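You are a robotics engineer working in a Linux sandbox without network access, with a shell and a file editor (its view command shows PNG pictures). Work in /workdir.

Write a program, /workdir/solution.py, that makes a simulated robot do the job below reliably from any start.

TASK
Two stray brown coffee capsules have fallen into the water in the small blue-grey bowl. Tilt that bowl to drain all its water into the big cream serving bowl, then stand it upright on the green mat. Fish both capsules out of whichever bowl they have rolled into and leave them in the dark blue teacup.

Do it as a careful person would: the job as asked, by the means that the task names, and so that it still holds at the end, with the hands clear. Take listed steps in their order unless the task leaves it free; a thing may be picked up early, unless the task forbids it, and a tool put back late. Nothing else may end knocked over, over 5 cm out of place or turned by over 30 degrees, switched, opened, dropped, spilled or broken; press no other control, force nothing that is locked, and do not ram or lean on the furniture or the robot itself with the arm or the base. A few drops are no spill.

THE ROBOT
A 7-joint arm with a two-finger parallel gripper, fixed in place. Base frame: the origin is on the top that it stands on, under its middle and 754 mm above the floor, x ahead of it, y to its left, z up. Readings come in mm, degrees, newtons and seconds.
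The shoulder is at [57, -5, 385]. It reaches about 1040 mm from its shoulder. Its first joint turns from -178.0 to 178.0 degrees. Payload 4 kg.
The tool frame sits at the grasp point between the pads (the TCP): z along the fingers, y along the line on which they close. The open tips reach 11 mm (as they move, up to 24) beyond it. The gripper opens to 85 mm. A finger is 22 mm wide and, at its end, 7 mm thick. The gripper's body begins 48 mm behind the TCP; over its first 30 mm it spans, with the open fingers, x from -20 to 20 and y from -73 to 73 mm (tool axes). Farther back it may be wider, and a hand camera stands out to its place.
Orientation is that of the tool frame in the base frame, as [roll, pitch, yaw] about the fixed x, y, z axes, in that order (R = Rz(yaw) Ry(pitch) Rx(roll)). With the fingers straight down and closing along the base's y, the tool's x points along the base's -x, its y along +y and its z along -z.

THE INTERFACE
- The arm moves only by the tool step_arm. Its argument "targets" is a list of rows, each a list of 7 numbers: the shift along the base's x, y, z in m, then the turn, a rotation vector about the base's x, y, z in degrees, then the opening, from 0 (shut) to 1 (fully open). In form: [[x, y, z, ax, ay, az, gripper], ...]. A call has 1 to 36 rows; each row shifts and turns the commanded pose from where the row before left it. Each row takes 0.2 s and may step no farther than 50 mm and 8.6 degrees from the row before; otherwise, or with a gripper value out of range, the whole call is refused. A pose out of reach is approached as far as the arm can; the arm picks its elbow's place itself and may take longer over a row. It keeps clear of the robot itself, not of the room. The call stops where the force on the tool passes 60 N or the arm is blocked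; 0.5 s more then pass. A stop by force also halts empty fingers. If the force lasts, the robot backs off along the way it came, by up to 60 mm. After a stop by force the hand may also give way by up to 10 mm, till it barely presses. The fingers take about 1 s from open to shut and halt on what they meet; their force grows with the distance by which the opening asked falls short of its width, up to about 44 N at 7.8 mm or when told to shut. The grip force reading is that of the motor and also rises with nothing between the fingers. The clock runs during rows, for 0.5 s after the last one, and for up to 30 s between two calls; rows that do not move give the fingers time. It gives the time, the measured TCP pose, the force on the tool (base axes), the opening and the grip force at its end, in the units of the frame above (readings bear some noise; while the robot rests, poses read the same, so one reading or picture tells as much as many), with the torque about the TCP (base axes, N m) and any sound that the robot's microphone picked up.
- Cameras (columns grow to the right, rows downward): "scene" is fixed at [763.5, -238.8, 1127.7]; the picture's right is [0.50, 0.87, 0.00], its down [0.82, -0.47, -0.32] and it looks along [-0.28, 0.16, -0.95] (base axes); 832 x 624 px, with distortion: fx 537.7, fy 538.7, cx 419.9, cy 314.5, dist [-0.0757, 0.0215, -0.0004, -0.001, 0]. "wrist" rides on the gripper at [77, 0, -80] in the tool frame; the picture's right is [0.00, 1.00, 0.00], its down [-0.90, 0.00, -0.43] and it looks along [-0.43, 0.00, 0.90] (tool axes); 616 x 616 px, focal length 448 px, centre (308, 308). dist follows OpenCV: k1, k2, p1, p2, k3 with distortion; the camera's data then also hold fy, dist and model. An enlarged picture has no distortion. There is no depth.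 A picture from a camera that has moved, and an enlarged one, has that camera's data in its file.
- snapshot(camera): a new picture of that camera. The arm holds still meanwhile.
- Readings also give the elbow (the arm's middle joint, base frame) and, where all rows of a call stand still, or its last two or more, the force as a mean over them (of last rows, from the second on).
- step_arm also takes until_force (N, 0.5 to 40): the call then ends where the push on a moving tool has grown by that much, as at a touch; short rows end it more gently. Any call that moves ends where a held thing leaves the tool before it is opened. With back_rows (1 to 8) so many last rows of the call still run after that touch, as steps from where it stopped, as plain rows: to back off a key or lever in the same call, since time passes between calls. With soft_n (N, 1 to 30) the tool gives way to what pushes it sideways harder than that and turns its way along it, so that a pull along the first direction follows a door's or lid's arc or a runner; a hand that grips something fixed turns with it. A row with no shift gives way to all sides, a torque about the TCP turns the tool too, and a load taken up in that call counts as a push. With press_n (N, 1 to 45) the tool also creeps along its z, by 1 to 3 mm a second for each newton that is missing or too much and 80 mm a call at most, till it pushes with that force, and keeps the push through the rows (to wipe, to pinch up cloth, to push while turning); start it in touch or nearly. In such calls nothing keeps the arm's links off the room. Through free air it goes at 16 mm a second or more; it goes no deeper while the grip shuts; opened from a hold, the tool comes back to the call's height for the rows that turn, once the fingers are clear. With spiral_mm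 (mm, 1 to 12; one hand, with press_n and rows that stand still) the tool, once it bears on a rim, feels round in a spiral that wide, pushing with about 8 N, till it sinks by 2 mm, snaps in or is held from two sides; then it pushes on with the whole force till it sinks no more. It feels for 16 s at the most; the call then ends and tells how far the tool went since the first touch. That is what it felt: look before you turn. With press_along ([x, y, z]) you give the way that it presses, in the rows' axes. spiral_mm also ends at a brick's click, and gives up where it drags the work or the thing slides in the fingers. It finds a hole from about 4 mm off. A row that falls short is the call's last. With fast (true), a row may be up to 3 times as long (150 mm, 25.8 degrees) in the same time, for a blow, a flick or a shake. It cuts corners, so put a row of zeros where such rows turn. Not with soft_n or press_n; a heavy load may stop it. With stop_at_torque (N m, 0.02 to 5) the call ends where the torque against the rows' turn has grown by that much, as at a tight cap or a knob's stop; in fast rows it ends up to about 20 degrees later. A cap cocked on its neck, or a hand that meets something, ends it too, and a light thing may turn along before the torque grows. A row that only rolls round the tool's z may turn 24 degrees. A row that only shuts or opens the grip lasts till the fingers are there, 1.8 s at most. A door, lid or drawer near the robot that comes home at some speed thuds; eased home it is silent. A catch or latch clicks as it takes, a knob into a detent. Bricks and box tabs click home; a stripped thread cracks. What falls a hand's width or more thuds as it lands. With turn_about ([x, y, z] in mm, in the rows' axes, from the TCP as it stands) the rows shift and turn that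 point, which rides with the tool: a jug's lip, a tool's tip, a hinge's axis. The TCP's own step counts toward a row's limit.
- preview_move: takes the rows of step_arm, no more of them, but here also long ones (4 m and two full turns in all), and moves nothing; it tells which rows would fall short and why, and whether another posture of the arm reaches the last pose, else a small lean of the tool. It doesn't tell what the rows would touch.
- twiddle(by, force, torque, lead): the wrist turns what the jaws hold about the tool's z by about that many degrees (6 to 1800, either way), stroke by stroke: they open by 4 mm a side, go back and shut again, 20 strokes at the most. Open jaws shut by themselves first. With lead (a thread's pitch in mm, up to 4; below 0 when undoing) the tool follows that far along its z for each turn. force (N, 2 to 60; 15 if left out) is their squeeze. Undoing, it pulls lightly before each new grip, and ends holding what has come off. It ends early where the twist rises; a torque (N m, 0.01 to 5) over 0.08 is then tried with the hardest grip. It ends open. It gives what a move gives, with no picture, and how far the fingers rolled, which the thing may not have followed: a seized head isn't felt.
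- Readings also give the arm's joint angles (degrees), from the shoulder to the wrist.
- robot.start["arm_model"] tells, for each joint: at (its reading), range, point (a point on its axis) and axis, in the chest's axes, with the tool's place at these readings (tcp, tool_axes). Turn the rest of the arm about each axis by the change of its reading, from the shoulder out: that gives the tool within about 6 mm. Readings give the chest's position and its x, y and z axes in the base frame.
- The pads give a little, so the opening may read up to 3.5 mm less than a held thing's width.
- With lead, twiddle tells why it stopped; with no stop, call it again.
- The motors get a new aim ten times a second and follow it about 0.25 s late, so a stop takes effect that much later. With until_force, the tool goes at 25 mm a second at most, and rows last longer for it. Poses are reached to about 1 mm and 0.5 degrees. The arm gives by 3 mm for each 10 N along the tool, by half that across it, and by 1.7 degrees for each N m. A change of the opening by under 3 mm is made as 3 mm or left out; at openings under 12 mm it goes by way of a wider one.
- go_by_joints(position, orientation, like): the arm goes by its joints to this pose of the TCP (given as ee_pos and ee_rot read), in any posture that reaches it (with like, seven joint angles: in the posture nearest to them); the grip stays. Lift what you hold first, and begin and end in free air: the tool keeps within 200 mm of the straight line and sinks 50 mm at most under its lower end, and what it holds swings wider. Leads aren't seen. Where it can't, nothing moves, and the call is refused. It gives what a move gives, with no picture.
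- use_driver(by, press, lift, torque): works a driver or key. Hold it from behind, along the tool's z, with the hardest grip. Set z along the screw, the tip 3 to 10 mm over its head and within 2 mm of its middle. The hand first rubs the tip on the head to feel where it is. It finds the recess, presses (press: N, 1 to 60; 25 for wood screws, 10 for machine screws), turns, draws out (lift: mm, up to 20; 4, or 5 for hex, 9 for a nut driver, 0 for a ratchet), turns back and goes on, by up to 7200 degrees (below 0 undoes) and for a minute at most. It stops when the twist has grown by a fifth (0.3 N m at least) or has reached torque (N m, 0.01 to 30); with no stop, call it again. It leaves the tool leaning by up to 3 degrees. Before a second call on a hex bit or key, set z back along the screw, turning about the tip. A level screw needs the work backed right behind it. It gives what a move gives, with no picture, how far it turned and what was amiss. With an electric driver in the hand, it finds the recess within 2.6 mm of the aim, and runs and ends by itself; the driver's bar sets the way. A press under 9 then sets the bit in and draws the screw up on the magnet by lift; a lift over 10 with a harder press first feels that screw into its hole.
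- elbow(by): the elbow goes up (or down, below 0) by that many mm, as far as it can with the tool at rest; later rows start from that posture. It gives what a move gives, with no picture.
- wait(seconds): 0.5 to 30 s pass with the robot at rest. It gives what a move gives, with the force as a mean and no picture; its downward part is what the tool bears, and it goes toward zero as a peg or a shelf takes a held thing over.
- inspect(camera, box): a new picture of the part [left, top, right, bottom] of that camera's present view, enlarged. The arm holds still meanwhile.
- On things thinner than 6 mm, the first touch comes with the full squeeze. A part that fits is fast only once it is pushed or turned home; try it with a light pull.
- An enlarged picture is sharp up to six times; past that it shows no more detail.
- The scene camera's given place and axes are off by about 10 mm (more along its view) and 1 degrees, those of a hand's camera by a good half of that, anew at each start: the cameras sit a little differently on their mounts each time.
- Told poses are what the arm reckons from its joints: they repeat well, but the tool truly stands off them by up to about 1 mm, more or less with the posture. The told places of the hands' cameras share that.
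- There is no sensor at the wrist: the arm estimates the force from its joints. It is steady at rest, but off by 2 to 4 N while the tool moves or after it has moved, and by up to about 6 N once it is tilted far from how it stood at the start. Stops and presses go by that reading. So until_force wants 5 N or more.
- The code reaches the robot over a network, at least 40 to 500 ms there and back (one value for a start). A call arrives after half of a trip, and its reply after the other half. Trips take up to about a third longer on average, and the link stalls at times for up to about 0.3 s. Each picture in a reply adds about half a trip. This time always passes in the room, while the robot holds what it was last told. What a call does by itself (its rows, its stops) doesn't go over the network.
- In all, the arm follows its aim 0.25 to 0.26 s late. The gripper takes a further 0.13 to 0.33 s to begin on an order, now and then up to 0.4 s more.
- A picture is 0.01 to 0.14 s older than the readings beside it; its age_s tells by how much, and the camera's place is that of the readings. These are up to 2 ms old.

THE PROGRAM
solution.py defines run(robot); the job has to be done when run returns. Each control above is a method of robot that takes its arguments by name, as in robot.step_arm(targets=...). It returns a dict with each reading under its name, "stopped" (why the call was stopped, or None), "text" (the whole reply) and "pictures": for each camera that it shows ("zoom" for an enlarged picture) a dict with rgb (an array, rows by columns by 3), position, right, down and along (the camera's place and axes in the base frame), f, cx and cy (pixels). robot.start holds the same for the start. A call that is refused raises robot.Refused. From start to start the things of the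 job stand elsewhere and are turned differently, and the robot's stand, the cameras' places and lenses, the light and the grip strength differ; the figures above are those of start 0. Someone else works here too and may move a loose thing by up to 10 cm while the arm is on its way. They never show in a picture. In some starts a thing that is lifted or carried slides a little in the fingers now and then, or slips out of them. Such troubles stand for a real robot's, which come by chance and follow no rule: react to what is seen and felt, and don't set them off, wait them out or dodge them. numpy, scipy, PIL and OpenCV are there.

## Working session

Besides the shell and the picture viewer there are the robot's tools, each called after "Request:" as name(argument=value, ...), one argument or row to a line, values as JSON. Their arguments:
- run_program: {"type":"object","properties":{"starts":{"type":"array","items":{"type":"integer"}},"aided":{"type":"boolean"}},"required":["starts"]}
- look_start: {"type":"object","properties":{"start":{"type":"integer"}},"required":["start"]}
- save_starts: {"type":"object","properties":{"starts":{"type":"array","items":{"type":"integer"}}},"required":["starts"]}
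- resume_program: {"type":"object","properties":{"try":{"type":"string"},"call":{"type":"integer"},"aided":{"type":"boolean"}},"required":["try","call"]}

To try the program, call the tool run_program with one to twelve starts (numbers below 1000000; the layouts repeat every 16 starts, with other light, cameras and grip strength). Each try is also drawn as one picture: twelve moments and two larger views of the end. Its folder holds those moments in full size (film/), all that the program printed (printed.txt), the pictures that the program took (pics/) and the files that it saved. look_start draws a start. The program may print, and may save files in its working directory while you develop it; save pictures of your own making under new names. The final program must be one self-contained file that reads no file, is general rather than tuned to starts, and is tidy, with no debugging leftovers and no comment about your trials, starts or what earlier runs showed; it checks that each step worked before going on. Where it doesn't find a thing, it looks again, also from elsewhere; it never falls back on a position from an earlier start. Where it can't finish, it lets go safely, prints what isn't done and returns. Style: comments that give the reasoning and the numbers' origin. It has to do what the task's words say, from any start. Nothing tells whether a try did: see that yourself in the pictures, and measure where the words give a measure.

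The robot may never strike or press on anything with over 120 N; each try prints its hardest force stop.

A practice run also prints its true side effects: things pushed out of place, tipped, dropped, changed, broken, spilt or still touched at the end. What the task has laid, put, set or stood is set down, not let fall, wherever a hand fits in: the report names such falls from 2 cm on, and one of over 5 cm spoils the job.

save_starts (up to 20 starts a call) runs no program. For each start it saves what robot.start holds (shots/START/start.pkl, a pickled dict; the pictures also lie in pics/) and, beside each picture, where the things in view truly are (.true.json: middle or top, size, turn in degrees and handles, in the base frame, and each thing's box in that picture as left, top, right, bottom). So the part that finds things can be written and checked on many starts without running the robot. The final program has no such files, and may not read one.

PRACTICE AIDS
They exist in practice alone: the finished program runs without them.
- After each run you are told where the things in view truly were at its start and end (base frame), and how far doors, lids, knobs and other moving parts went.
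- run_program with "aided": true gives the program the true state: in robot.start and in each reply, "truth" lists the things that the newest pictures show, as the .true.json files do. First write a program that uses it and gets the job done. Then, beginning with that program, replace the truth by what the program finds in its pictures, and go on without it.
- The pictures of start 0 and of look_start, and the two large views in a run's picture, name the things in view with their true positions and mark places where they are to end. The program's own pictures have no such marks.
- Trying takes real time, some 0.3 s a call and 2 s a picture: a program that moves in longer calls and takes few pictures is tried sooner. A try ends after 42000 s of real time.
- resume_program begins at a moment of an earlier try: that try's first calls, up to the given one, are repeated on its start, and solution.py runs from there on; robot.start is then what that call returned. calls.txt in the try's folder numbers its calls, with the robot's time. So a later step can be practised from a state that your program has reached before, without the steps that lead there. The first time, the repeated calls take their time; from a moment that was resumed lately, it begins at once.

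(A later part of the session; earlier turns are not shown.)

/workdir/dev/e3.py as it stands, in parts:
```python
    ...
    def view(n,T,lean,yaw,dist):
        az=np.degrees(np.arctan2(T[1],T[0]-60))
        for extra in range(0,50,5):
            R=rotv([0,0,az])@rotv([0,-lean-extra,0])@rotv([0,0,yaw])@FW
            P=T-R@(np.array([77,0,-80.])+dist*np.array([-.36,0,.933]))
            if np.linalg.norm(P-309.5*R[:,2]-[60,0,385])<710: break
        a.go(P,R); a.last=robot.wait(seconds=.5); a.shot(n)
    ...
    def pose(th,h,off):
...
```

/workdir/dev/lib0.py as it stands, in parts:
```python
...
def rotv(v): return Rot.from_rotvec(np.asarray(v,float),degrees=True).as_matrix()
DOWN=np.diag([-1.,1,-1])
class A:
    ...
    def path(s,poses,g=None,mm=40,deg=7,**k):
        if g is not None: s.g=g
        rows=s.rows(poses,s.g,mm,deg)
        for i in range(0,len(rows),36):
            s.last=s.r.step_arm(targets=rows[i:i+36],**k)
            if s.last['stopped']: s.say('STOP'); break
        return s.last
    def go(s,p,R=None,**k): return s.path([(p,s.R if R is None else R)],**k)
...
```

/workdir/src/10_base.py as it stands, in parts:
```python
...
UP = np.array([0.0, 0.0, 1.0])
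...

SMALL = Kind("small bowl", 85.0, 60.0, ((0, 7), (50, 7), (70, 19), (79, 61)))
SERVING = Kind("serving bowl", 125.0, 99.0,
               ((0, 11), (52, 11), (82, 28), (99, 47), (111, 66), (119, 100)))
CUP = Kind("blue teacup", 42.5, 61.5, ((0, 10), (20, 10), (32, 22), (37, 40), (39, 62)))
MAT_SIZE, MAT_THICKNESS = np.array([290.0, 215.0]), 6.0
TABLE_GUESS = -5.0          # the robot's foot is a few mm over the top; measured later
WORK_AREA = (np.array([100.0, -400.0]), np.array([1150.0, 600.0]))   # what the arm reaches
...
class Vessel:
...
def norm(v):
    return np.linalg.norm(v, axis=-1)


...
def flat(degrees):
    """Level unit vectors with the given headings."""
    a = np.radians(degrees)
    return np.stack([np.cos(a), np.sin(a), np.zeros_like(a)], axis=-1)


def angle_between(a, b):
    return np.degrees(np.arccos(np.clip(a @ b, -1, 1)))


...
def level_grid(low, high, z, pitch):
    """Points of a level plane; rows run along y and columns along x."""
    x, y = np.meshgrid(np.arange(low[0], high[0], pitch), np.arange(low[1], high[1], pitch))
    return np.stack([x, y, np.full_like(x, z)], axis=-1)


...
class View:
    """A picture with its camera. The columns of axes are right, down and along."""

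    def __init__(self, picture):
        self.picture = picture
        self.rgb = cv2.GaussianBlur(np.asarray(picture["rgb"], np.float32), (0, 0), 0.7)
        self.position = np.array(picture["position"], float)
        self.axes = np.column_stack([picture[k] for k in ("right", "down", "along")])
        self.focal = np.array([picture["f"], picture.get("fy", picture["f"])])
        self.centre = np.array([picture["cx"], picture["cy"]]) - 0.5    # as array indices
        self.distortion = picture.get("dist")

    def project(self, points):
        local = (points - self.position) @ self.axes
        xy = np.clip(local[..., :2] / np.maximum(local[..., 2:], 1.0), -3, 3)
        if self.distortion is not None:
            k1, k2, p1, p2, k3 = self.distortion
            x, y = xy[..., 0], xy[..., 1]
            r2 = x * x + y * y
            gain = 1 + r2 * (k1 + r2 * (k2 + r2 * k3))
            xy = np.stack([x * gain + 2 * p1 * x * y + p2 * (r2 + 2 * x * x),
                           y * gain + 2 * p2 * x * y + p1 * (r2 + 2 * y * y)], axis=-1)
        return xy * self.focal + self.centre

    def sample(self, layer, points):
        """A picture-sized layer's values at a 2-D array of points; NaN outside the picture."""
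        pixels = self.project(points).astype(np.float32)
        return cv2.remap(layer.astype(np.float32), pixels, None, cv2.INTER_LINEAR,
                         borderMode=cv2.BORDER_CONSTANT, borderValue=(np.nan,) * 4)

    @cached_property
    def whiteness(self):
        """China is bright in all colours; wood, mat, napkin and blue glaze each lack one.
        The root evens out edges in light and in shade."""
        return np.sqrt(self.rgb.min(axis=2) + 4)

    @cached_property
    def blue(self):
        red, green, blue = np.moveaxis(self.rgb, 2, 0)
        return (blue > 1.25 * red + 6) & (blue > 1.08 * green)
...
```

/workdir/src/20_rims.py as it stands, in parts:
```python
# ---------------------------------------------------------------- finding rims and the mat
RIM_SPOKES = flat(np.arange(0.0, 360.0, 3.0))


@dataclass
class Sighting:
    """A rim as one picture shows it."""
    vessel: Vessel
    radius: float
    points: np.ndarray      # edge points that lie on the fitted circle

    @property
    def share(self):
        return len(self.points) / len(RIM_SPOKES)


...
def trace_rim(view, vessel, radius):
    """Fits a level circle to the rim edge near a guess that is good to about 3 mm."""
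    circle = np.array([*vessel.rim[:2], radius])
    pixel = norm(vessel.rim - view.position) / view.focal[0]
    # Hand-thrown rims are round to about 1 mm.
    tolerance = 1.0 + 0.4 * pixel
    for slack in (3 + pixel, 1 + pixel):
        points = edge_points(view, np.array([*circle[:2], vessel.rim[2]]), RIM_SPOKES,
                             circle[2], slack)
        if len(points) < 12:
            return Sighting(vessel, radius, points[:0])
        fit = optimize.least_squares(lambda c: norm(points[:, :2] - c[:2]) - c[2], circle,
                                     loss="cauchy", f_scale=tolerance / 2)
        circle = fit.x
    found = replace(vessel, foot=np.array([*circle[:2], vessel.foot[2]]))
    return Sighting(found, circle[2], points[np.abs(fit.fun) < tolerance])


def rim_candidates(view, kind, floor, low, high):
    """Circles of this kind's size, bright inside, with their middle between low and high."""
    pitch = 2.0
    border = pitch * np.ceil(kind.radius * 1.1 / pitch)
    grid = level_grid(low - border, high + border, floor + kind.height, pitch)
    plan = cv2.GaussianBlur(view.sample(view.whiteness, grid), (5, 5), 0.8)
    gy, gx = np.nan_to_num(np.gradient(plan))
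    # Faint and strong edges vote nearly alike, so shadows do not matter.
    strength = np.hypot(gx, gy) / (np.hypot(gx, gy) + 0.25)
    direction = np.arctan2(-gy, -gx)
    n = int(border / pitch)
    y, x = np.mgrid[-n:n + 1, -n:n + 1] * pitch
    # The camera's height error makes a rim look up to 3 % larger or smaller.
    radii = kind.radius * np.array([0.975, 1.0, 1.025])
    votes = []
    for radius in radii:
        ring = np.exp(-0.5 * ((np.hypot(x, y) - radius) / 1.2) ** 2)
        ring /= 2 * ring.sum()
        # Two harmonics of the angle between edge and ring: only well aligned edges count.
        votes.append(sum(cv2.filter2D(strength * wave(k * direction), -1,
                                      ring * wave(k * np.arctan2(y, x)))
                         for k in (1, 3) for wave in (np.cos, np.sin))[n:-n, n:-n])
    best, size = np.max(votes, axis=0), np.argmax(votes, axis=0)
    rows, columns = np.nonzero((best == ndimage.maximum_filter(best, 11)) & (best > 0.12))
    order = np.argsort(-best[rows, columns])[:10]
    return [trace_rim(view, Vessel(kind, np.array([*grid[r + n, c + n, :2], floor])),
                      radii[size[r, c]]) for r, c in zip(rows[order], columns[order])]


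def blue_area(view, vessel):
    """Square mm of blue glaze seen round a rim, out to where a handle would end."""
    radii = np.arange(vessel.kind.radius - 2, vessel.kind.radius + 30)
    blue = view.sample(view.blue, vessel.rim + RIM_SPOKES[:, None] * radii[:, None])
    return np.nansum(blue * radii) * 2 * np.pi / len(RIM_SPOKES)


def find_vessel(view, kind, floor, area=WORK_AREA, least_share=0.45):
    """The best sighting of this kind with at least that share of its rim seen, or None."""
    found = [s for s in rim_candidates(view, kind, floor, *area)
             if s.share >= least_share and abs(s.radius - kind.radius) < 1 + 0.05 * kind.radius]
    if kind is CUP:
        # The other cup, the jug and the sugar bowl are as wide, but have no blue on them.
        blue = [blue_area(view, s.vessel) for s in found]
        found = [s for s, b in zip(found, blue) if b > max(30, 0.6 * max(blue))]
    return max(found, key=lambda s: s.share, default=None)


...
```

View /workdir/dev/a.png

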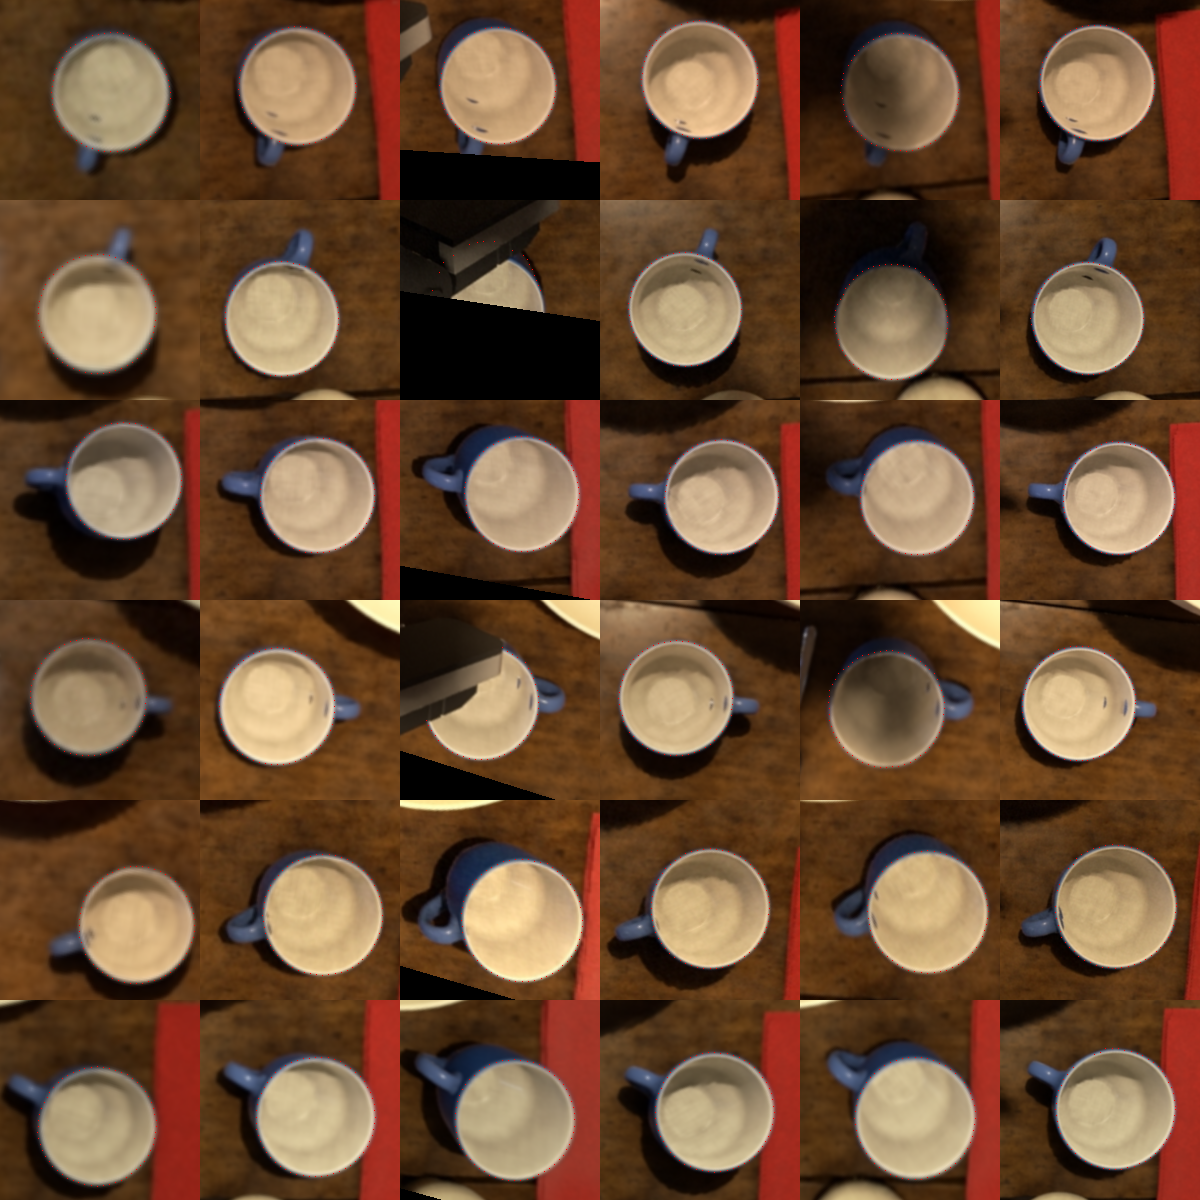

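```bash
cd /workdir; python3 - <<'EOF'
s=open('src/20_rims.py').read()
a=s.index('def blue_area'); b=s.index('def find_vessel')
s=s[:a]+'''def blue_area(view, vessel):
    """Square mm of blue glaze seen round a rim, out to where a handle would end."""
    radii = np.arange(vessel.kind.radius + 30)
    colours = view.sample(view.rgb, vessel.rim + RIM_SPOKES[:, None] * radii[:, None])
    inside = radii < vessel.kind.radius - 2
    # The white inside tells the colour cast of lamp and camera.
    white = np.nanmedian(colours[:, inside], axis=(0, 1)) + 1
    red, _, blue = np.moveaxis(colours[:, ~inside] * white[0] / white, 2, 0)
    return np.sum((blue > 1.5 * red + 10) * radii[~inside]) * 2 * np.pi / len(RIM_SPOKES)


'''+s[b:]
s=s.replace("up to 3 % larger","up to 6 % larger").replace("np.array([0.975, 1.0, 1.025])","np.array([0.95, 0.975, 1.0, 1.025, 1.05])").replace("kind.radius * 1.1 / pitch","(kind.radius * 1.05 + 5) / pitch").replace("< 1 + 0.05 * kind.radius","< 1.5 + 0.06 * kind.radius")
open('src/20_rims.py','w').write(s)
s=open('src/10_base.py').read()
a=s.index('    @cached_property\n    def blue'); b=s.index('    @cached_property\n    def green')
s=s[:a]+s[b:]
s=s.replace('"blue teacup", 42.5','"blue teacup", 43.3')
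open('src/10_base.py','w').write(s)
EOF
python3 dev/t1.py $(seq 0 19) | cut -d'|' -f1,4 | paste - - - -
cat > dev/t3.py <<'EOF'
import glob,pickle,json,time,sys
exec(''.join(open(f).read() for f in sorted(glob.glob('src/[12]*.py'))))
np.set_printoptions(precision=1,suppress=True,linewidth=200)
K=(SMALL,SERVING,CUP)
for s in (0,2,3,4,8,9):
    L={l['name']:l for l in pickle.load(open(f'runs/005_start{s}/log.pkl','rb'))}
    T=json.load(open(f'shots/{s}/pics/000_scene.true.json'))['things']
    tr=[]
    for n in ('washing-up bowl','serving bowl','teacup'):
        t=[x for x in T if x['name']==n][0]; c=np.array(t['centre']); z0=t['foot_top_z'][0]
        if n=='teacup': c=c-13*flat(t['yaw'])
        tr.append(c[:2])
    obs=[]
    for i in range(8):
        l=L[f'v{i}']; v=View(l['pic'])
        for k,kind in enumerate(K):
            f=find_vessel(v,kind,-5,(tr[k]-50,tr[k]+50),.6)
            if f: d=(f.points-v.position)@v.axes; obs.append((k,v,d/d[:,2:],i))
    for sf in (1e-3,2):
        def res(x,split=False):
            o=[]; dR=Rotation.from_rotvec(x[3:6],degrees=True).as_matrix()
            for k,v,d,i in obs:
                p=v.position+v.axes@x[:3]; r=(d*[1,1,1+x[6]/100])@(v.axes@dR).T; cx,cy,R,dh=x[9+4*k:13+4*k]
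                t=(x[7]+K[k].height+dh-p[2])/r[:,2]; P=p+r*t[:,None]
                o.append((norm(P[:,:2]-[cx,cy])-K[k].radius-R-x[8]*t/448))
            if split: return o
            return np.concatenate(o+[x[:3]/6*3,x[3:6]/.6*3,[x[6]/sf*3,x[8]*3],x[11::4]*1,x[12::4]*1])
        x0=np.zeros(21); x0[7]=-5
        for k in range(3): x0[9+4*k:11+4*k]=tr[k]
        f=optimize.least_squares(res,x0); x=f.x
        print(s,len(obs),'t',x[:3],'r',x[3:6].round(2),f'f{x[6]:.2f} dz{x[7]-z0:.1f} bias{x[8]:.2f}',*(x[9:]-x0[9:]).reshape(3,4),'rms',np.concatenate(res(x,1)).std().round(2))
EOF
python3 dev/t3.py
```

```text
  0 | 318 r45.3 s0.94 b11370 	  1 | 278 r44.6 s1.00 b11136 	  2 | 271 r45.2 s0.97 b11092 	  3 | 307 r44.3 s0.98 b10707 
  4 | 282 r44.6 s0.97 b11065 	  5 | 300 r45.1 s0.98 b11431 	  6 | 295 r43.8 s0.98 b11540 	  7 | 307 r44.2 s0.88 b11335 
  8 | 295 r44.3 s1.00 b11228 	  9 | 340 r45.4 s0.83 b11422 	 10 | 282 r44.8 s1.00 b11262 	 11 | 335 r44.8 s0.85 b11344 
 12 | 244 r44.9 s0.95 b10984 	 13 | 308 r45.1 s0.97 b11134 	 14 | 284 r44.2 s0.97 b9370 	 15 | 329 r44.9 s0.99 b11177 
 16 | 313 r46.0 s0.88 b10880 	 17 | 309 r45.7 s1.00 b11496 	 18 | 294 r44.9 s0.97 b11153 	 19 | 329 r45.4 s0.97 b11138 
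0 13 t [-2.9 -5.2 -1.1] r [ 0.1  0.4 -0.2] f0.00 dz0.2 bias0.81 [-0.3  1.  -0.  -0.7] [-0.3  0.7 -0.6  0.7] [-0.4  1.1 -0.1 -0. ] rms 0.32
0 13 t [-2.9 -5.2 -1.5] r [ 0.1  0.4 -0.2] f0.09 dz0.2 bias0.75 [-0.3  1.   0.  -0.7] [-0.3  0.7 -0.5  0.7] [-0.4  1.1 -0.1 -0. ] rms 0.32
2 12 t [ 3.2 -0.3 -8.6] r [0.6 0.2 0.7] f-0.00 dz0.3 bias0.63 [-1.  -0.7 -0.1 -0.7] [-0.9 -0.6 -0.6  0.2] [-0.7 -1.7 -0.5  0.5] rms 0.35
2 12 t [ 3.2 -0.3 -7.6] r [0.6 0.2 0.7] f-0.20 dz0.2 bias0.78 [-1.  -0.7 -0.3 -0.8] [-0.8 -0.6 -0.7  0.2] [-0.6 -1.7 -0.6  0.6] rms 0.35
3 13 t [ -5.5   0.6 -11.1] r [-0.   0.5 -0.7] f-0.00 dz1.2 bias0.62 [ 0.8  1.  -0.1 -0.7] [ 0.9  1.  -0.3  0.5] [ 0.1  0.3 -0.2  0.1] rms 0.26
3 13 t [ -5.5   0.5 -11. ] r [-0.   0.5 -0.7] f-0.03 dz1.2 bias0.64 [ 0.8  1.  -0.1 -0.7] [ 0.9  1.  -0.3  0.6] [ 0.1  0.3 -0.2  0.1] rms 0.26
4 13 t [ 2.1 -2.8 -7.1] r [0.  0.6 0.3] f-0.00 dz0.2 bias0.66 [-0.4  0.4  0.1 -0.7] [-0.6  0.4 -0.2  0.5] [ 1.2  0.6 -0.   0.2] rms 0.34
4 13 t [ 2.1 -2.8 -6.9] r [0.  0.6 0.3] f-0.05 dz0.2 bias0.70 [-0.4  0.4  0.1 -0.7] [-0.6  0.4 -0.2  0.6] [ 1.2  0.6 -0.1  0.2] rms 0.34
8 13 t [ 4.9 -0.6 12.3] r [-0.2  0.4  0.1] f0.00 dz0.2 bias0.24 [ 0.4  0.6  0.4 -1.7] [ 0.9  1.4 -0.2  0.7] [-0.8  1.4  0.1  1. ] rms 0.29
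8 13 t [ 4.9 -0.5 10. ] r [-0.2  0.4  0.1] f0.52 dz0.4 bias-0.18 [ 0.4  0.6  0.8 -1.6] [0.8 1.4 0.2 0.6] [-1.   1.4  0.5  1. ] rms 0.29
9 13 t [-4.   0.3  8.5] r [0.3 0.6 0.3] f0.00 dz0.6 bias0.97 [ 0.5  0.5 -0.2 -1.2] [ 0.4  1.4 -0.6  0.5] [-1.1  1.5 -0.4  0.8] rms 0.31
9 13 t [-4.1  0.4  6.7] r [0.3 0.6 0.3] f0.40 dz0.8 bias0.64 [ 0.5  0.5  0.2 -1.2] [ 0.3  1.4 -0.3  0.4] [-1.2  1.5 -0.1  0.7] rms 0.31
```

```bash
cd /workdir; python3 - <<'EOF'
s=open('src/20_rims.py').read()
a=s.index('def blue_area'); b=s.index('def find_vessel')
s=s[:a]+'''def blue_area(view, vessel):
    """Square mm of blue glaze seen round a rim, out to where a handle would end."""
    radii = vessel.kind.radius + np.arange(-5, 30)
    colours = view.sample(view.rgb, vessel.rim + RIM_SPOKES[:, None] * radii[:, None])
    # The white lip tells the colour cast of lamp and camera.
    white = np.nanmedian(colours[:, :4], axis=(0, 1)) + 1
    red, _, blue = np.moveaxis(colours * white[0] / white, 2, 0)
    return np.sum((blue > 1.6 * red + 10) * radii) * 2 * np.pi / len(RIM_SPOKES)


'''+s[b:]
open('src/20_rims.py','w').write(s)
s=open('src/10_base.py').read()
s=s.replace('"blue teacup", 43.3, 61.5','"blue teacup", 43.1, 62.0').replace('85.0, 60.0','85.0, 59.5').replace('125.0, 99.0','124.6, 100.0')
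open('src/10_base.py','w').write(s)
EOF
cat > dev/t4.py <<'EOF'
import glob,pickle,json,time,sys
exec(''.join(open(f).read() for f in sorted(glob.glob('src/[12]*.py'))))
for s in range(20):
    d=pickle.load(open(f'shots/{s}/start.pkl','rb')); T=json.load(open(f'shots/{s}/pics/000_scene.true.json'))['things']
    v=View(d['pictures']['scene']); t=[x for x in T if x['name']=='teacup'][0]
    c=[(norm(f.vessel.foot[:2]-t['centre'][:2])<55,round(blue_area(v,f.vessel))) for f in rim_candidates(v,CUP,-5,*WORK_AREA) if f.share>.45]
    print(s,[b for k,b in c if k],max(b for k,b in c if not k),end=' ; ')
o=[]
for s,n in ((0,'m0'),(0,'m1'),(2,'m1'),(2,'s0'),(3,'s0'),(3,'s1'),(4,'s0'),(9,'m0')):
    L={l['name']:l for l in pickle.load(open(f'runs/005_start{s}/log.pkl','rb'))}
    v=View(L[n]['pic']); im=v.rgb[90:470,118:498]
    gr=(im[...,1]+2)/(im[...,0]+2)
    o.append(np.vstack([im[:,:,::-1].astype('u1'),cv2.applyColorMap(np.clip((gr-.3)/.7*255,0,255).astype('u1'),cv2.COLORMAP_JET)]))
cv2.imwrite('dev/a.png',cv2.resize(np.vstack([np.hstack(o[:4]),np.hstack(o[4:])]),None,fx=.8,fy=.8,interpolation=cv2.INTER_AREA))
EOF
python3 dev/t4.py
```

```text
0 [117] 0 ; 1 [196] 0 ; 2 [87] 0 ; 3 [482] 1126 ; 4 [47] 661 ; 5 [132] 10 ; 6 [233] 325 ; 7 [208] 1068 ; 8 [211] 0 ; 9 [383] 0 ; 10 [268] 139 ; 11 [354] 416 ; 12 [145] 0 ; 13 [216] 221 ; 14 [100] 1146 ; 15 [214] 157 ; 16 [97] 1589 ; 17 [429] 0 ; 18 [135] 1499 ; 19 [287] 613 ; 
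```

View /workdir/dev/a.png

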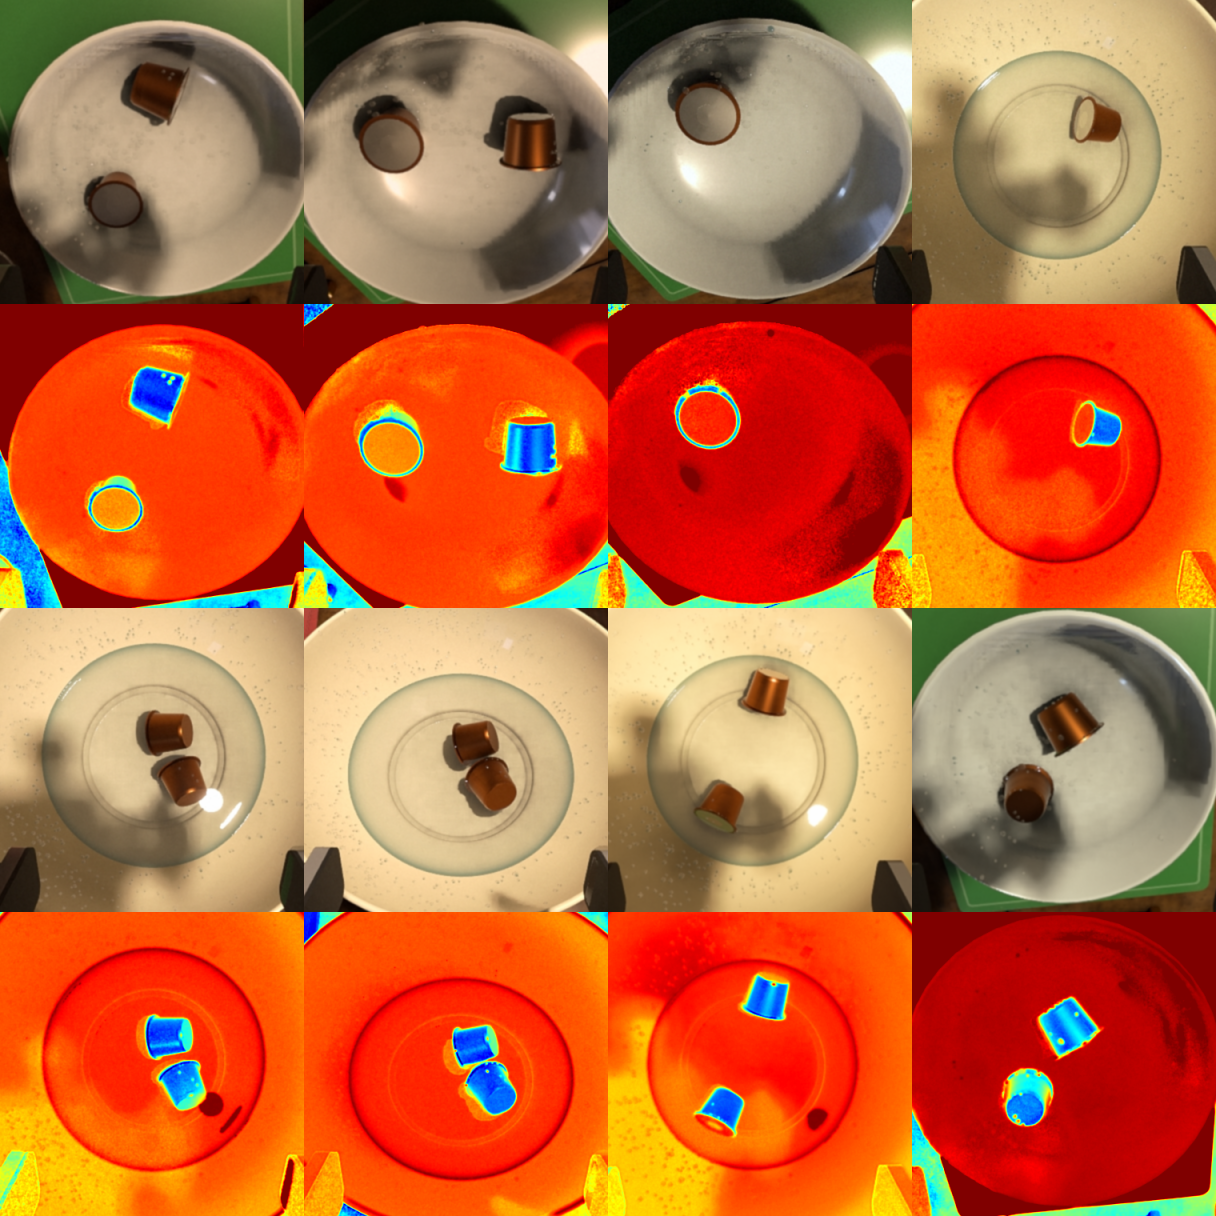

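```bash
cd /workdir; python3 - <<'EOF'
s=open('src/20_rims.py').read()
s=s.replace('''    red, _, blue = np.moveaxis(colours * white[0] / white, 2, 0)
    return np.sum((blue > 1.6 * red + 10) * radii) * 2 * np.pi / len(RIM_SPOKES)
''','''    if white[2] < 0.4 * white[0]:       # too brown for china: wood or the teapot
        return 0.0
    red, _, blue = np.moveaxis(colours * white[0] / white, 2, 0)
    return np.sum((blue > 1.6 * red + 10) * radii) * 2 * np.pi / len(RIM_SPOKES)
''')
s=s.replace('''    vessel: Vessel
    radius: float
''','''    view: View
    vessel: Vessel
    radius: float
''').replace("Sighting(vessel,","Sighting(view, vessel,").replace("Sighting(found,","Sighting(view, found,")
s+='''# ---------------------------------------------------------------- calibrating the cameras
def calibrate(sightings):
    """Fits both cameras' mounts, the table's height and the rims' places to all sightings.

    The mounts are off by up to 15 mm, too much for a capsule. Rims seen from several
    hand poses agree only for the right mount. Returns the mounts' errors by camera, the
    table's height, the vessels by kind, and the worst sighting's misfit.
    """
    cameras = ("wrist", "scene")
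    guesses = {s.vessel.kind: s.vessel.foot[:2] for s in sightings}
    kinds = list(guesses)
    # The stated errors of the mounts: three shifts and three turns for each camera.
    spread = np.repeat([6.0, 0.6, 12.0, 1.0], 3)

    def misfits(x):
        for s in sightings:
            view, kind = s.view, s.vessel.kind
            position, axes = view.mounted(x[:12].reshape(2, 6)[cameras.index(view.camera)])
            rays = (s.points - view.position) @ view.axes @ axes.T
            rays *= (x[12] + kind.height - position[2]) / rays[:, 2:]
            middle = x[13:].reshape(-1, 2)[kinds.index(kind)]
            glare = GLARE * norm(rays) / view.focal[0]
            yield norm((position + rays)[:, :2] - middle) - kind.radius - glare

    start = np.concatenate([np.zeros(12), [TABLE_GUESS], *guesses.values()])
    x = optimize.least_squares(lambda x: np.concatenate([*misfits(x), 3 * x[:12] / spread]),
                               start).x
    vessels = {k: Vessel(k, np.array([*xy, x[12]])) for k, xy in zip(kinds, x[13:].reshape(-1, 2))}
    worst = max(np.sqrt(np.mean(m ** 2)) for m in misfits(x))
    return dict(zip(cameras, x[:12].reshape(2, 6))), x[12], vessels, worst


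'''
s=s.replace('''RIM_SPOKES = flat(np.arange(0.0, 360.0, 3.0))
''','''RIM_SPOKES = flat(np.arange(0.0, 360.0, 3.0))
GLARE = 0.65                # pixels by which blur moves a bright edge outward
''')
open('src/20_rims.py','w').write(s)
s=open('src/10_base.py').read()
a=s.index('    def __init__(self, picture)'); b=s.index('    def project')
s=s[:a]+'''    def __init__(self, camera, picture, mount_error):
        self.camera = camera
        self.picture = picture
        self.rgb = cv2.GaussianBlur(np.asarray(picture["rgb"], np.float32), (0, 0), 0.7)
        self.position, self.axes = self.mounted(mount_error)
        self.focal = np.array([picture["f"], picture.get("fy", picture["f"])])
        self.centre = np.array([picture["cx"], picture["cy"]]) - 0.5    # as array indices
        self.distortion = picture.get("dist")

    def mounted(self, error):
        """The told place and axes, corrected by a shift and a turn in the camera's axes."""
        axes = np.column_stack([self.picture[k] for k in ("right", "down", "along")])
        return (self.picture["position"] + axes @ error[:3],
                axes @ Rotation.from_rotvec(error[3:], degrees=True).as_matrix())

'''+s[b:]
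s=s.rstrip()+'''

    @cached_property
    def paleness(self):
        """Green over red: about 0.9 on china, in light or shade, and 0.45 on a capsule."""
        return (self.rgb[..., 1] + 2) / (self.rgb[..., 0] + 2)


def best_fit(score, bounds, population=15, rounds=50):
    """The parameters within bounds that score highest; score takes one set in each row."""
    result = optimize.differential_evolution(
        lambda x: -score(x.T), bounds, popsize=population, maxiter=rounds, tol=1e-3, seed=0,
        strategy="randtobest1bin", recombination=0.9, vectorized=True, updating="deferred",
        polish=False)
    return result.x, -result.fun


'''
open('src/10_base.py','w').write(s)
EOF
cat > src/25_capsules.py <<'EOF'
# ---------------------------------------------------------------- finding capsules
# A capsule is a cone 27 long with a thin flange at its wide end, shut by a pale foil.
HALF_LENGTH, NARROW_RADIUS, WIDE_RADIUS = 13.5, 11.8, 15.0
FLANGE_RADIUS, FOIL_RADIUS = 18.5, 16.0
PATCH_PITCH = 1.5
PATCH = np.mgrid[-17:18, -15:16].reshape(2, -1) * PATCH_PITCH    # covers it at any angle


@dataclass(frozen=True)
class Capsule:
    centre: np.ndarray
    axis: np.ndarray        # toward the foil

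    def distance(self, points):
        """Roughly how far points are from its surface; below 0 inside."""
        along = (points - self.centre) @ self.axis
        across = norm(points - self.centre - along[..., None] * self.axis)
        radius = np.interp(along, [-HALF_LENGTH, 9, HALF_LENGTH],
                           [NARROW_RADIUS, WIDE_RADIUS, FLANGE_RADIUS])
        return np.maximum(np.abs(along) - HALF_LENGTH, across - radius)


def capsule_outline(view, centres, axes):
    """For each pose: a patch of points across the line of sight, how far each lies outside
    the capsule's outline, and how brown it should look (0 to 1)."""
    sight = view.position - centres
    sight /= norm(sight)[:, None]
    facing = np.sum(axes * sight, axis=1, keepdims=True)
    lengthwise = axes - facing * sight
    sine = norm(lengthwise)[:, None] + 1e-6
    lengthwise /= sine
    u, v = PATCH
    points = (centres[:, None] + u[:, None] * lengthwise[:, None]
              + v[:, None] * np.cross(sight, lengthwise)[:, None])

    def outside_disc(at, radius):
        """The distance from the ellipse that a cross-section of the capsule shows."""
        squash = np.maximum(np.abs(facing), 0.04)
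        w = (u - at * sine) / squash
        r = np.hypot(w, v) + 1e-6
        return (r - radius) * r / np.maximum(np.hypot(w / squash, v), r)

    at = np.clip(u / sine, -HALF_LENGTH, HALF_LENGTH)
    body = outside_disc(at, np.interp(at, [-HALF_LENGTH, HALF_LENGTH],
                                      [NARROW_RADIUS, WIDE_RADIUS]))
    outside = np.minimum(body, outside_disc(HALF_LENGTH, FLANGE_RADIUS))
    foil = np.clip(0.5 - outside_disc(HALF_LENGTH, FOIL_RADIUS) / PATCH_PITCH, 0, 1)
    brown = np.clip(0.5 - outside / PATCH_PITCH, 0, 1) - foil * (facing > 0.04)
    return points, outside, brown


def brown_evidence(view, vessel):
    """For each pixel: up to 1 where it is a capsule's colour inside the vessel, else -1."""
    opening = np.zeros(view.paleness.shape, np.uint8)
    rim = view.project(vessel.rim + RIM_SPOKES * (vessel.kind.radius - 5))
    cv2.fillPoly(opening, [np.round(rim).astype(np.int32)], 1)
    if not opening.any():
        return opening - 1.0
    china = np.percentile(view.paleness[opening > 0], 70)
    return np.where(opening > 0, np.clip((0.78 - view.paleness / china) / 0.08, -1, 1), -1)


def fit_capsule(views, evidence, near):
    """The capsule near a point that explains most evidence, and that area (square mm)."""
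    def axes_of(x):
        tilt = np.radians(x[:, 4:])
        return flat(x[:, 3]) * np.sin(tilt) + UP * np.cos(tilt)

    def score(x):
        total = 0.0
        for view, layer in zip(views, evidence):
            points, outside, brown = capsule_outline(view, x[:, :3], axes_of(x))
            seen = np.nan_to_num(view.sample(layer, points))
            # Brown on the foil or just outside the outline speaks against the pose.
            stray = (np.clip(3 - outside, 0, 1) - brown) * np.maximum(seen, 0)
            total = total + np.sum(brown * seen - 0.7 * stray, axis=1)
        return total * PATCH_PITCH ** 2 / len(views)

    box = [(c - 13, c + 13) for c in near]
    # Foil up and foil down look too unlike for one search to get from one to the other.
    x, area = max((best_fit(score, box + [(-200, 200), tilts], 12, 40)
                   for tilts in ((0, 50), (50, 110), (110, 180))), key=lambda fit: fit[1])
    return Capsule(x[:3], axes_of(x[None])[0]), area


def without_capsule(views, evidence, capsule):
    """The evidence with what this capsule covers made neutral."""
    rest = []
    for view, layer in zip(views, evidence):
        points, outside, _ = capsule_outline(view, capsule.centre[None], capsule.axis[None])
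        hull = cv2.convexHull(np.round(view.project(points[outside < 1])).astype(np.int32))
        rest.append(cv2.fillConvexPoly(layer.copy(), hull, 0))
    return rest


def fit_capsules(views, evidence, places, most):
    """Up to so many capsules among places (a 2-D array of points), clearest first."""
    evidence = [layer.astype(np.float32) for layer in evidence]
    capsules, rest = [], evidence
    while len(capsules) < most:
        # A capsule's middle is a place that lies deep in a brown patch in every view.
        depths = []
        for view, layer in zip(views, rest):
            solid = ndimage.binary_fill_holes(ndimage.binary_dilation(layer > 0, iterations=4))
            pixel = norm(places - view.position) / view.focal[0]
            depths.append(view.sample(ndimage.distance_transform_edt(solid), places) * pixel)
        depth = np.nan_to_num(np.prod(depths, axis=0) ** (1 / len(views)))
        if depth.max() < 5:
            break
        capsule, area = fit_capsule(views, rest, places.reshape(-1, 3)[depth.argmax()])
        if area < 120:      # under half of the flange's ring, the least a capsule can show
            break
        capsules.append(capsule)
        rest = without_capsule(views, rest, capsule)
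    if len(capsules) == 2 and norm(capsules[0].centre - capsules[1].centre) < 55:
        # Neighbours merge in the pictures: fit each again with the other one left out.
        for i in (0, 1):
            rest = without_capsule(views, evidence, capsules[1 - i])
            capsules[i] = fit_capsule(views, rest, capsules[i].centre)[0]
    return capsules


def capsules_in(views, vessel, most=2):
    """The capsules that lie or float in a vessel."""
    reach = vessel.kind.radius - 10
    places = np.vstack([level_grid(vessel.foot - reach, vessel.foot + reach, z, 2.0)
                        for z in vessel.foot[2] + np.arange(18, 58, 4)])
    return fit_capsules(views, [brown_evidence(v, vessel) for v in views], places, most)


EOF
cat > dev/common.py <<'EOF'
import glob,pickle,json,time,sys,warnings
exec(''.join(open(f).read() for f in sorted(glob.glob('/workdir/src/*.py'))))
np.set_printoptions(precision=1,suppress=True,linewidth=200)
Z6=np.zeros(6)
def load5(s):
    L={l['name']:l for l in pickle.load(open(f'runs/005_start{s}/log.pkl','rb'))}
    import os
    fn=f'dev/cal5_{s}.pkl'
    if not os.path.exists(fn):
        sv=View('scene',L['scene0']['pic'],Z6); S=[find_vessel(sv,k,-5) for k in (SMALL,SERVING,CUP)]; O=list(S)
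        for i in range(8):
            v=View('wrist',L[f'v{i}']['pic'],Z6)
            O+=[f for g in S if (f:=find_vessel(v,g.vessel.kind,-5,(g.vessel.foot[:2]-70,g.vessel.foot[:2]+70),.6))]
        m,t,V,w=calibrate(O); print('cal',m,t,[v.foot for v in V.values()],w)
        pickle.dump((m,t,[V[k].foot for k in (SMALL,SERVING,CUP)]),open(fn,'wb'))
    m,t,F=pickle.load(open(fn,'rb'))
    return L,m,t,{k:Vessel(k,f) for k,f in zip((SMALL,SERVING,CUP),F)}
def draw(v,caps,P,half=75,size=300):
    u=v.project(P); h=half*v.focal[0]/norm(P-v.position); k=size/2/h
    M=np.array([[k,0,size/2-k*u[0]],[0,k,size/2-k*u[1]]]); im=cv2.warpAffine(np.ascontiguousarray(v.picture['rgb'][:,:,::-1]),M,(size,size),flags=cv2.INTER_CUBIC)
    for c in caps:
        e1=np.cross(c.axis,[.3,.5,.81]); e1/=norm(e1); e2=np.cross(c.axis,e1); ring=RIM_SPOKES[:,:1]*e1+RIM_SPOKES[:,1:2]*e2
        for t,r,col in ((13.5,18.5,(0,255,0)),(-13.5,11.8,(255,255,0))):
            q=(v.project(c.centre+t*c.axis+r*ring)-u)*k+size/2; cv2.polylines(im,[np.round(q*8).astype('i4')],True,col,1,cv2.LINE_AA,3)
    return im
def sheet(o,cols,fn='dev/a.png'):
    o=list(o)
    while len(o)%cols: o.append(o[0]*0)
    cv2.imwrite(fn,np.vstack([np.hstack(o[i:i+cols]) for i in range(0,len(o),cols)]))
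EOF
cat > dev/t5.py <<'EOF'
exec(open('dev/common.py').read())
o=[]
for s in (0,2,3,4,9):
    L,m,t,V=load5(s)
    for names,kind in ((('m0','m1'),SMALL),(('s0','s1'),SERVING),(('v1','v2'),SMALL)):
        vs=[View('wrist',L[n]['pic'],m['wrist']) for n in names]
        ves=find_vessel(vs[0],SMALL,t+6).vessel if names[0]=='m0' else V[kind]
        t0=time.process_time(); C=capsules_in(vs,ves); tr=[np.array(x['centre']) for x in L[names[1]]['truth'] if x['name']=='coffee capsule']; tl=[x['tilt'] for x in L[names[1]]['truth'] if x['name']=='coffee capsule']
        print(s,names[0],f'{time.process_time()-t0:.1f}s',[(min((c.centre-x for x in tr),key=norm),round(angle_between(c.axis,UP))) for c in C],tl)
        if C: o+=[draw(v,C,np.mean([c.centre for c in C],0),75,240) for v in vs]
sheet(o,6)
EOF
python3 dev/t5.py 2>&1 | sed 's/array//g'
```

```text
cal {'wrist': ([-2.9, -5.3, -1. ,  0.1,  0.4, -0.2]), 'scene': ([ 1.1,  2.4,  0.9,  0.3, -0.3,  0.5])} -4.234964909403602 [([446.7, -83. ,  -4.2]), ([ 852.8, -129.3,   -4.2]), ([823.5,  79.6,  -4.2])] 0.497031898199213
0 m0 2.1s [] [0, 78]
0 s0 0.1s [] [0, 78]
0 v1 8.4s [(([ 0.5,  1.5, -0.1]), 68), (([-0. ,  1.4, -1.2]), 68)] [65, 64]
cal {'wrist': ([ 3. , -0.4, -8.7,  0.6,  0.2,  0.7]), 'scene': ([-0.8,  6.4, -3.9,  0.5,  0.1,  0. ])} -8.85007942721578 [([461. , -27.7,  -8.9]), ([911.6, -68.7,  -8.9]), ([779.5, 184.9,  -8.9])] 0.8132305175551848
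2 m0 2.2s [] [0, 66]
2 s0 2.1s [(([-0.5, -1.4, -1.3]), 69)] [66]
2 v1 9.1s [(([ 0.5,  0.5, -2.2]), 68), (([ 0.6,  1. , -2.6]), 68)] [65, 64]
cal {'wrist': ([ -5.4,   0.4, -11.1,  -0. ,   0.5,  -0.7]), 'scene': ([ 7.3, 12.2, -9. , -0. , -0.2, -0.3])} -5.427869909862658 [([401.8,  -6.1,  -5.4]), ([719.1, -31. ,  -5.4]), ([774.3, 182.7,  -5.4])] 0.41502246184447217
3 m0 0.1s [] [117, 117]
3 s0 9.7s [(([ 1.2,  1.6, -0.3]), 110), (([ 1.5, -0.1, -3.8]), 115)] [117, 117]
3 v1 9.7s [(([ 1.1,  1.3, -1.8]), 67), (([ 0.8,  1.6, -1. ]), 66)] [63, 64]
cal {'wrist': ([ 2.1, -2.8, -6.9,  0. ,  0.6,  0.3]), 'scene': ([  2.9,   0.6, -16.5,   0.1,   0.2,   0.1])} -0.9948009802789478 [([479.5,  39.4,  -1. ]), ([875.2,  72.4,  -1. ]), ([748.3, 251.1,  -1. ])] 0.4737180354206917
4 m0 0.1s [] [118, 65]
4 s0 4.8s [(([ 0.3, -0.3, -0.1]), 122), (([-0.1, -0.2,  0.9]), 66)] [118, 65]
4 v1 9.7s [(([-0.1,  2. , -1.1]), 68), (([ 0.1,  1.3, -1.9]), 68)] [64, 64]
cal {'wrist': ([-4.3,  0.4,  8.4,  0.3,  0.6,  0.3]), 'scene': ([ 3.4,  8.1,  1.9, -0.3,  0.3,  0.1])} -3.6253079342032852 [([477.5,  15.5,  -3.6]), ([747.4,  26.4,  -3.6]), ([848.7, 245.6,  -3.6])] 0.4289423326056121
9 m0 4.8s [(([-0.4, -0.4, -0.4]), 75), (([-5.4,  0.5, -9.2]), 162)] [78, 180]
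9 s0 0.1s [] [78, 180]
9 v1 9.3s [(([ 0.5,  2.2, -2.2]), 68), (([ 0.3,  1.8, -0.7]), 64)] [66, 64]
```

View /workdir/dev/a.png

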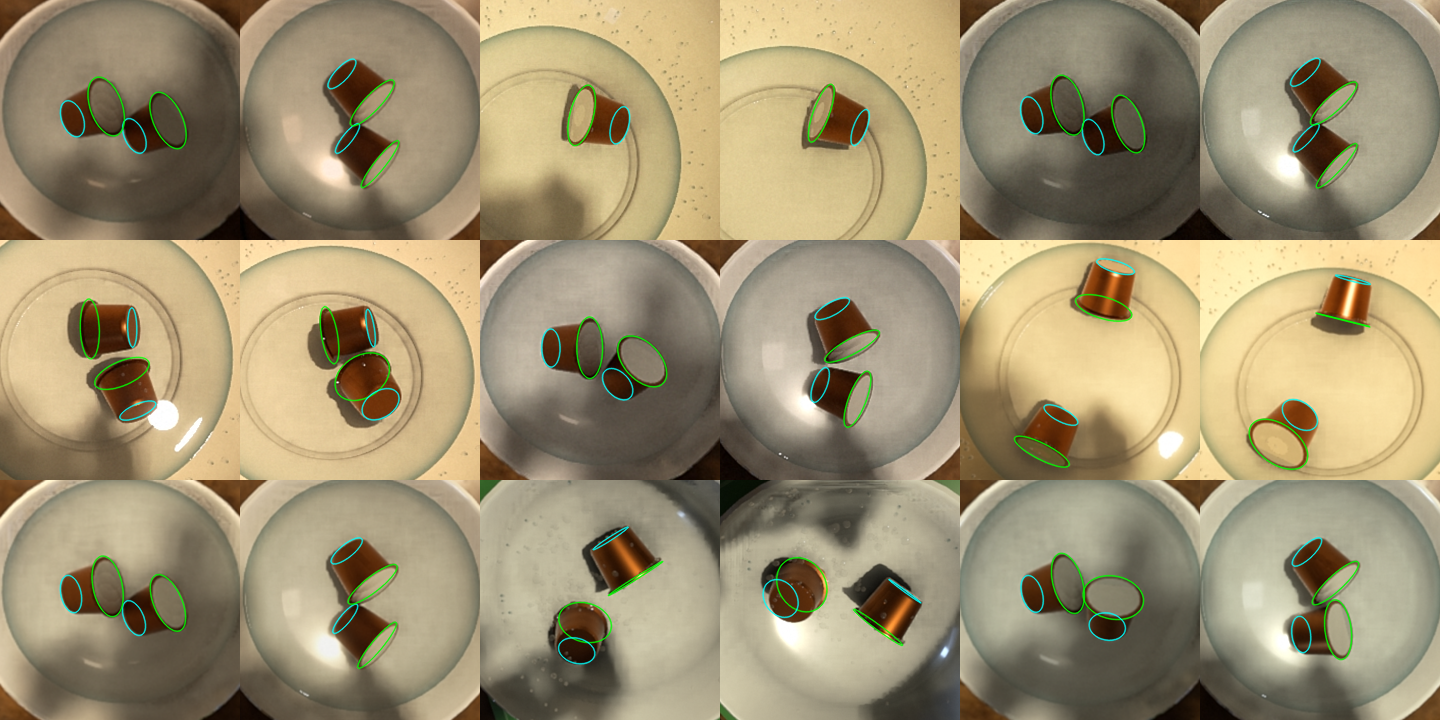

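```bash
cd /workdir; cat > dev/e5.py <<'EOF'
def run(robot):
    a=A(robot); FW=rotv([0,0,180])@DOWN; z0=-5.6
    a.go([600,0,300],FW,g=0)
    for name,c,rs,lean in (('serv',(718,-32),((0,11),(35,11),(50,15),(62,22),(74,30),(85,45)),0),('cup',(774,182.4),((0,10),(10,10),(16,14),(21,22)),8),('small',(277,245),((0,13),(-35,13),(-45,15),(-53,20),(-59,25)),0)):
        R=rotv([0,-lean,0])@FW
        a.go([a.p[0],a.p[1],220]); a.go([c[0],c[1],220],R)
        for r,h in rs:
            tip=np.array([c[0]-r,c[1],z0+h+16]); a.go(tip-24*R[:,2],R,mm=25)
            f0=np.array(a.last['contact_force'])
            a.last=robot.step_arm(targets=[[0,0,-.001,0,0,0,0]]*30,until_force=6)
            t=a.p+24*a.R[:,2]; print(name,'edge r',round(abs(t[0]-c[0])+11,1),'h',round(t[2]-z0-11*np.sin(np.radians(lean)),1),np.round(a.last['contact_force']-f0),bool(a.last['stopped']))
            a.go(a.p+[0,0,22])
    a.go(a.p+[0,0,150])
EOF
cat dev/lib0.py dev/e5.py > solution.py
```

```text
(no output)
```

Request:
resume_program(
  try="runs/005_start3",
  call=68,
)

```text
start 3: the program ran to its end; ended at 231 s after 53 calls; force stops 0; side effects: none; picture: runs/008_start3/film.png
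truly, at the start (base frame, mm): washing-up bowl middle [401.0, -7.0, 25.0], turned -3.0 degrees; serving bowl middle [718.0, -32.0, 44.0], turned 87.0 degrees; table mat top [278.0, 249.0, 0.0], turned -3.0 degrees; coffee capsule middle [421.0, -8.0, 31.0], turned -26.0 degrees; teacup middle [761.0, 181.0, 25.0], turned -174.0 degrees; coffee capsule middle [381.0, -6.0, 31.0], turned -9.0 degrees
truly, at the end (base frame, mm): washing-up bowl middle [277.0, 245.0, 31.0], turned -90.0 degrees; serving bowl middle [718.0, -32.0, 44.0], turned 87.0 degrees; table mat top [278.0, 249.0, 0.0], turned -3.0 degrees; coffee capsule middle [690.0, -67.0, 31.0], turned 107.0 degrees; teacup middle [761.0, 181.0, 25.0], turned -172.0 degrees; coffee capsule middle [746.0, -54.0, 31.0], turned 106.0 degrees; table mat middle [278.0, 249.0, -3.0], turned -3.0 degrees; clip jar clasp middle [331.0, 425.0, 58.0], turned to 0.0 degrees (shut 0.0, open 140.0); redcurrant middle [456.0, 186.0, 3.0], turned 117.0 degrees; blueberry middle [469.0, 206.0, 4.0], turned 77.0 degrees; teacup middle [487.0, 320.0, 25.0], turned -33.0 degrees; blueberry middle [467.0, 165.0, 4.0], turned 157.0 degrees; blueberry middle [480.0, 185.0, 4.0], turned -123.0 degrees; wine glass middle [196.0, 423.0, 73.0], turned -3.0 degrees; berry dish middle [480.0, 185.0, 5.0], turned -3.0 degrees; redcurrant middle [493.0, 205.0, 3.0], turned 37.0 degrees
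truly, parts that move: clip jar clasp turns from 0 (shut) to 140 (open) degrees: 0 at the start, 0 to 0 on the way, 0 at the end; clip jar lid turns from 0 (shut) to 215 (open) degrees: -0 at the start, -0 to -0 on the way, -0 at the end
serv edge r 12.1 h 8.1 [-1.  1.  1.] True
serv edge r 45.4 h 8.2 [ 0. -1.  1.] True
serv edge r 59.5 h 14.2 [ 1. -1.  1.] True
serv edge r 71.1 h 23.2 [ 1. -1.  2.] True
serv edge r 83.2 h 32.7 [ 1. -1.  1.] True
serv edge r 94.3 h 43.9 [4. 1. 2.] True
cup edge r 11.5 h 9.0 [ 1. -1.  2.] True
cup edge r 20.7 h 14.3 [0. 1. 1.] True
cup edge r 26.2 h 18.2 [ 0. -0.  2.] True
cup edge r 31.6 h 11.6 [0. 0. 1.] True
small edge r 11.6 h 11.7 [ 0. -2. -1.] True
small edge r 46.1 h 11.8 [ 2. -2.  0.] True
small edge r 56.0 h 11.9 [1. 0. 1.] True
small edge r 63.1 h 19.9 [-1. -1.  0.] True
small edge r 70.1 h 27.3 [-1. -0.  1.] True
```

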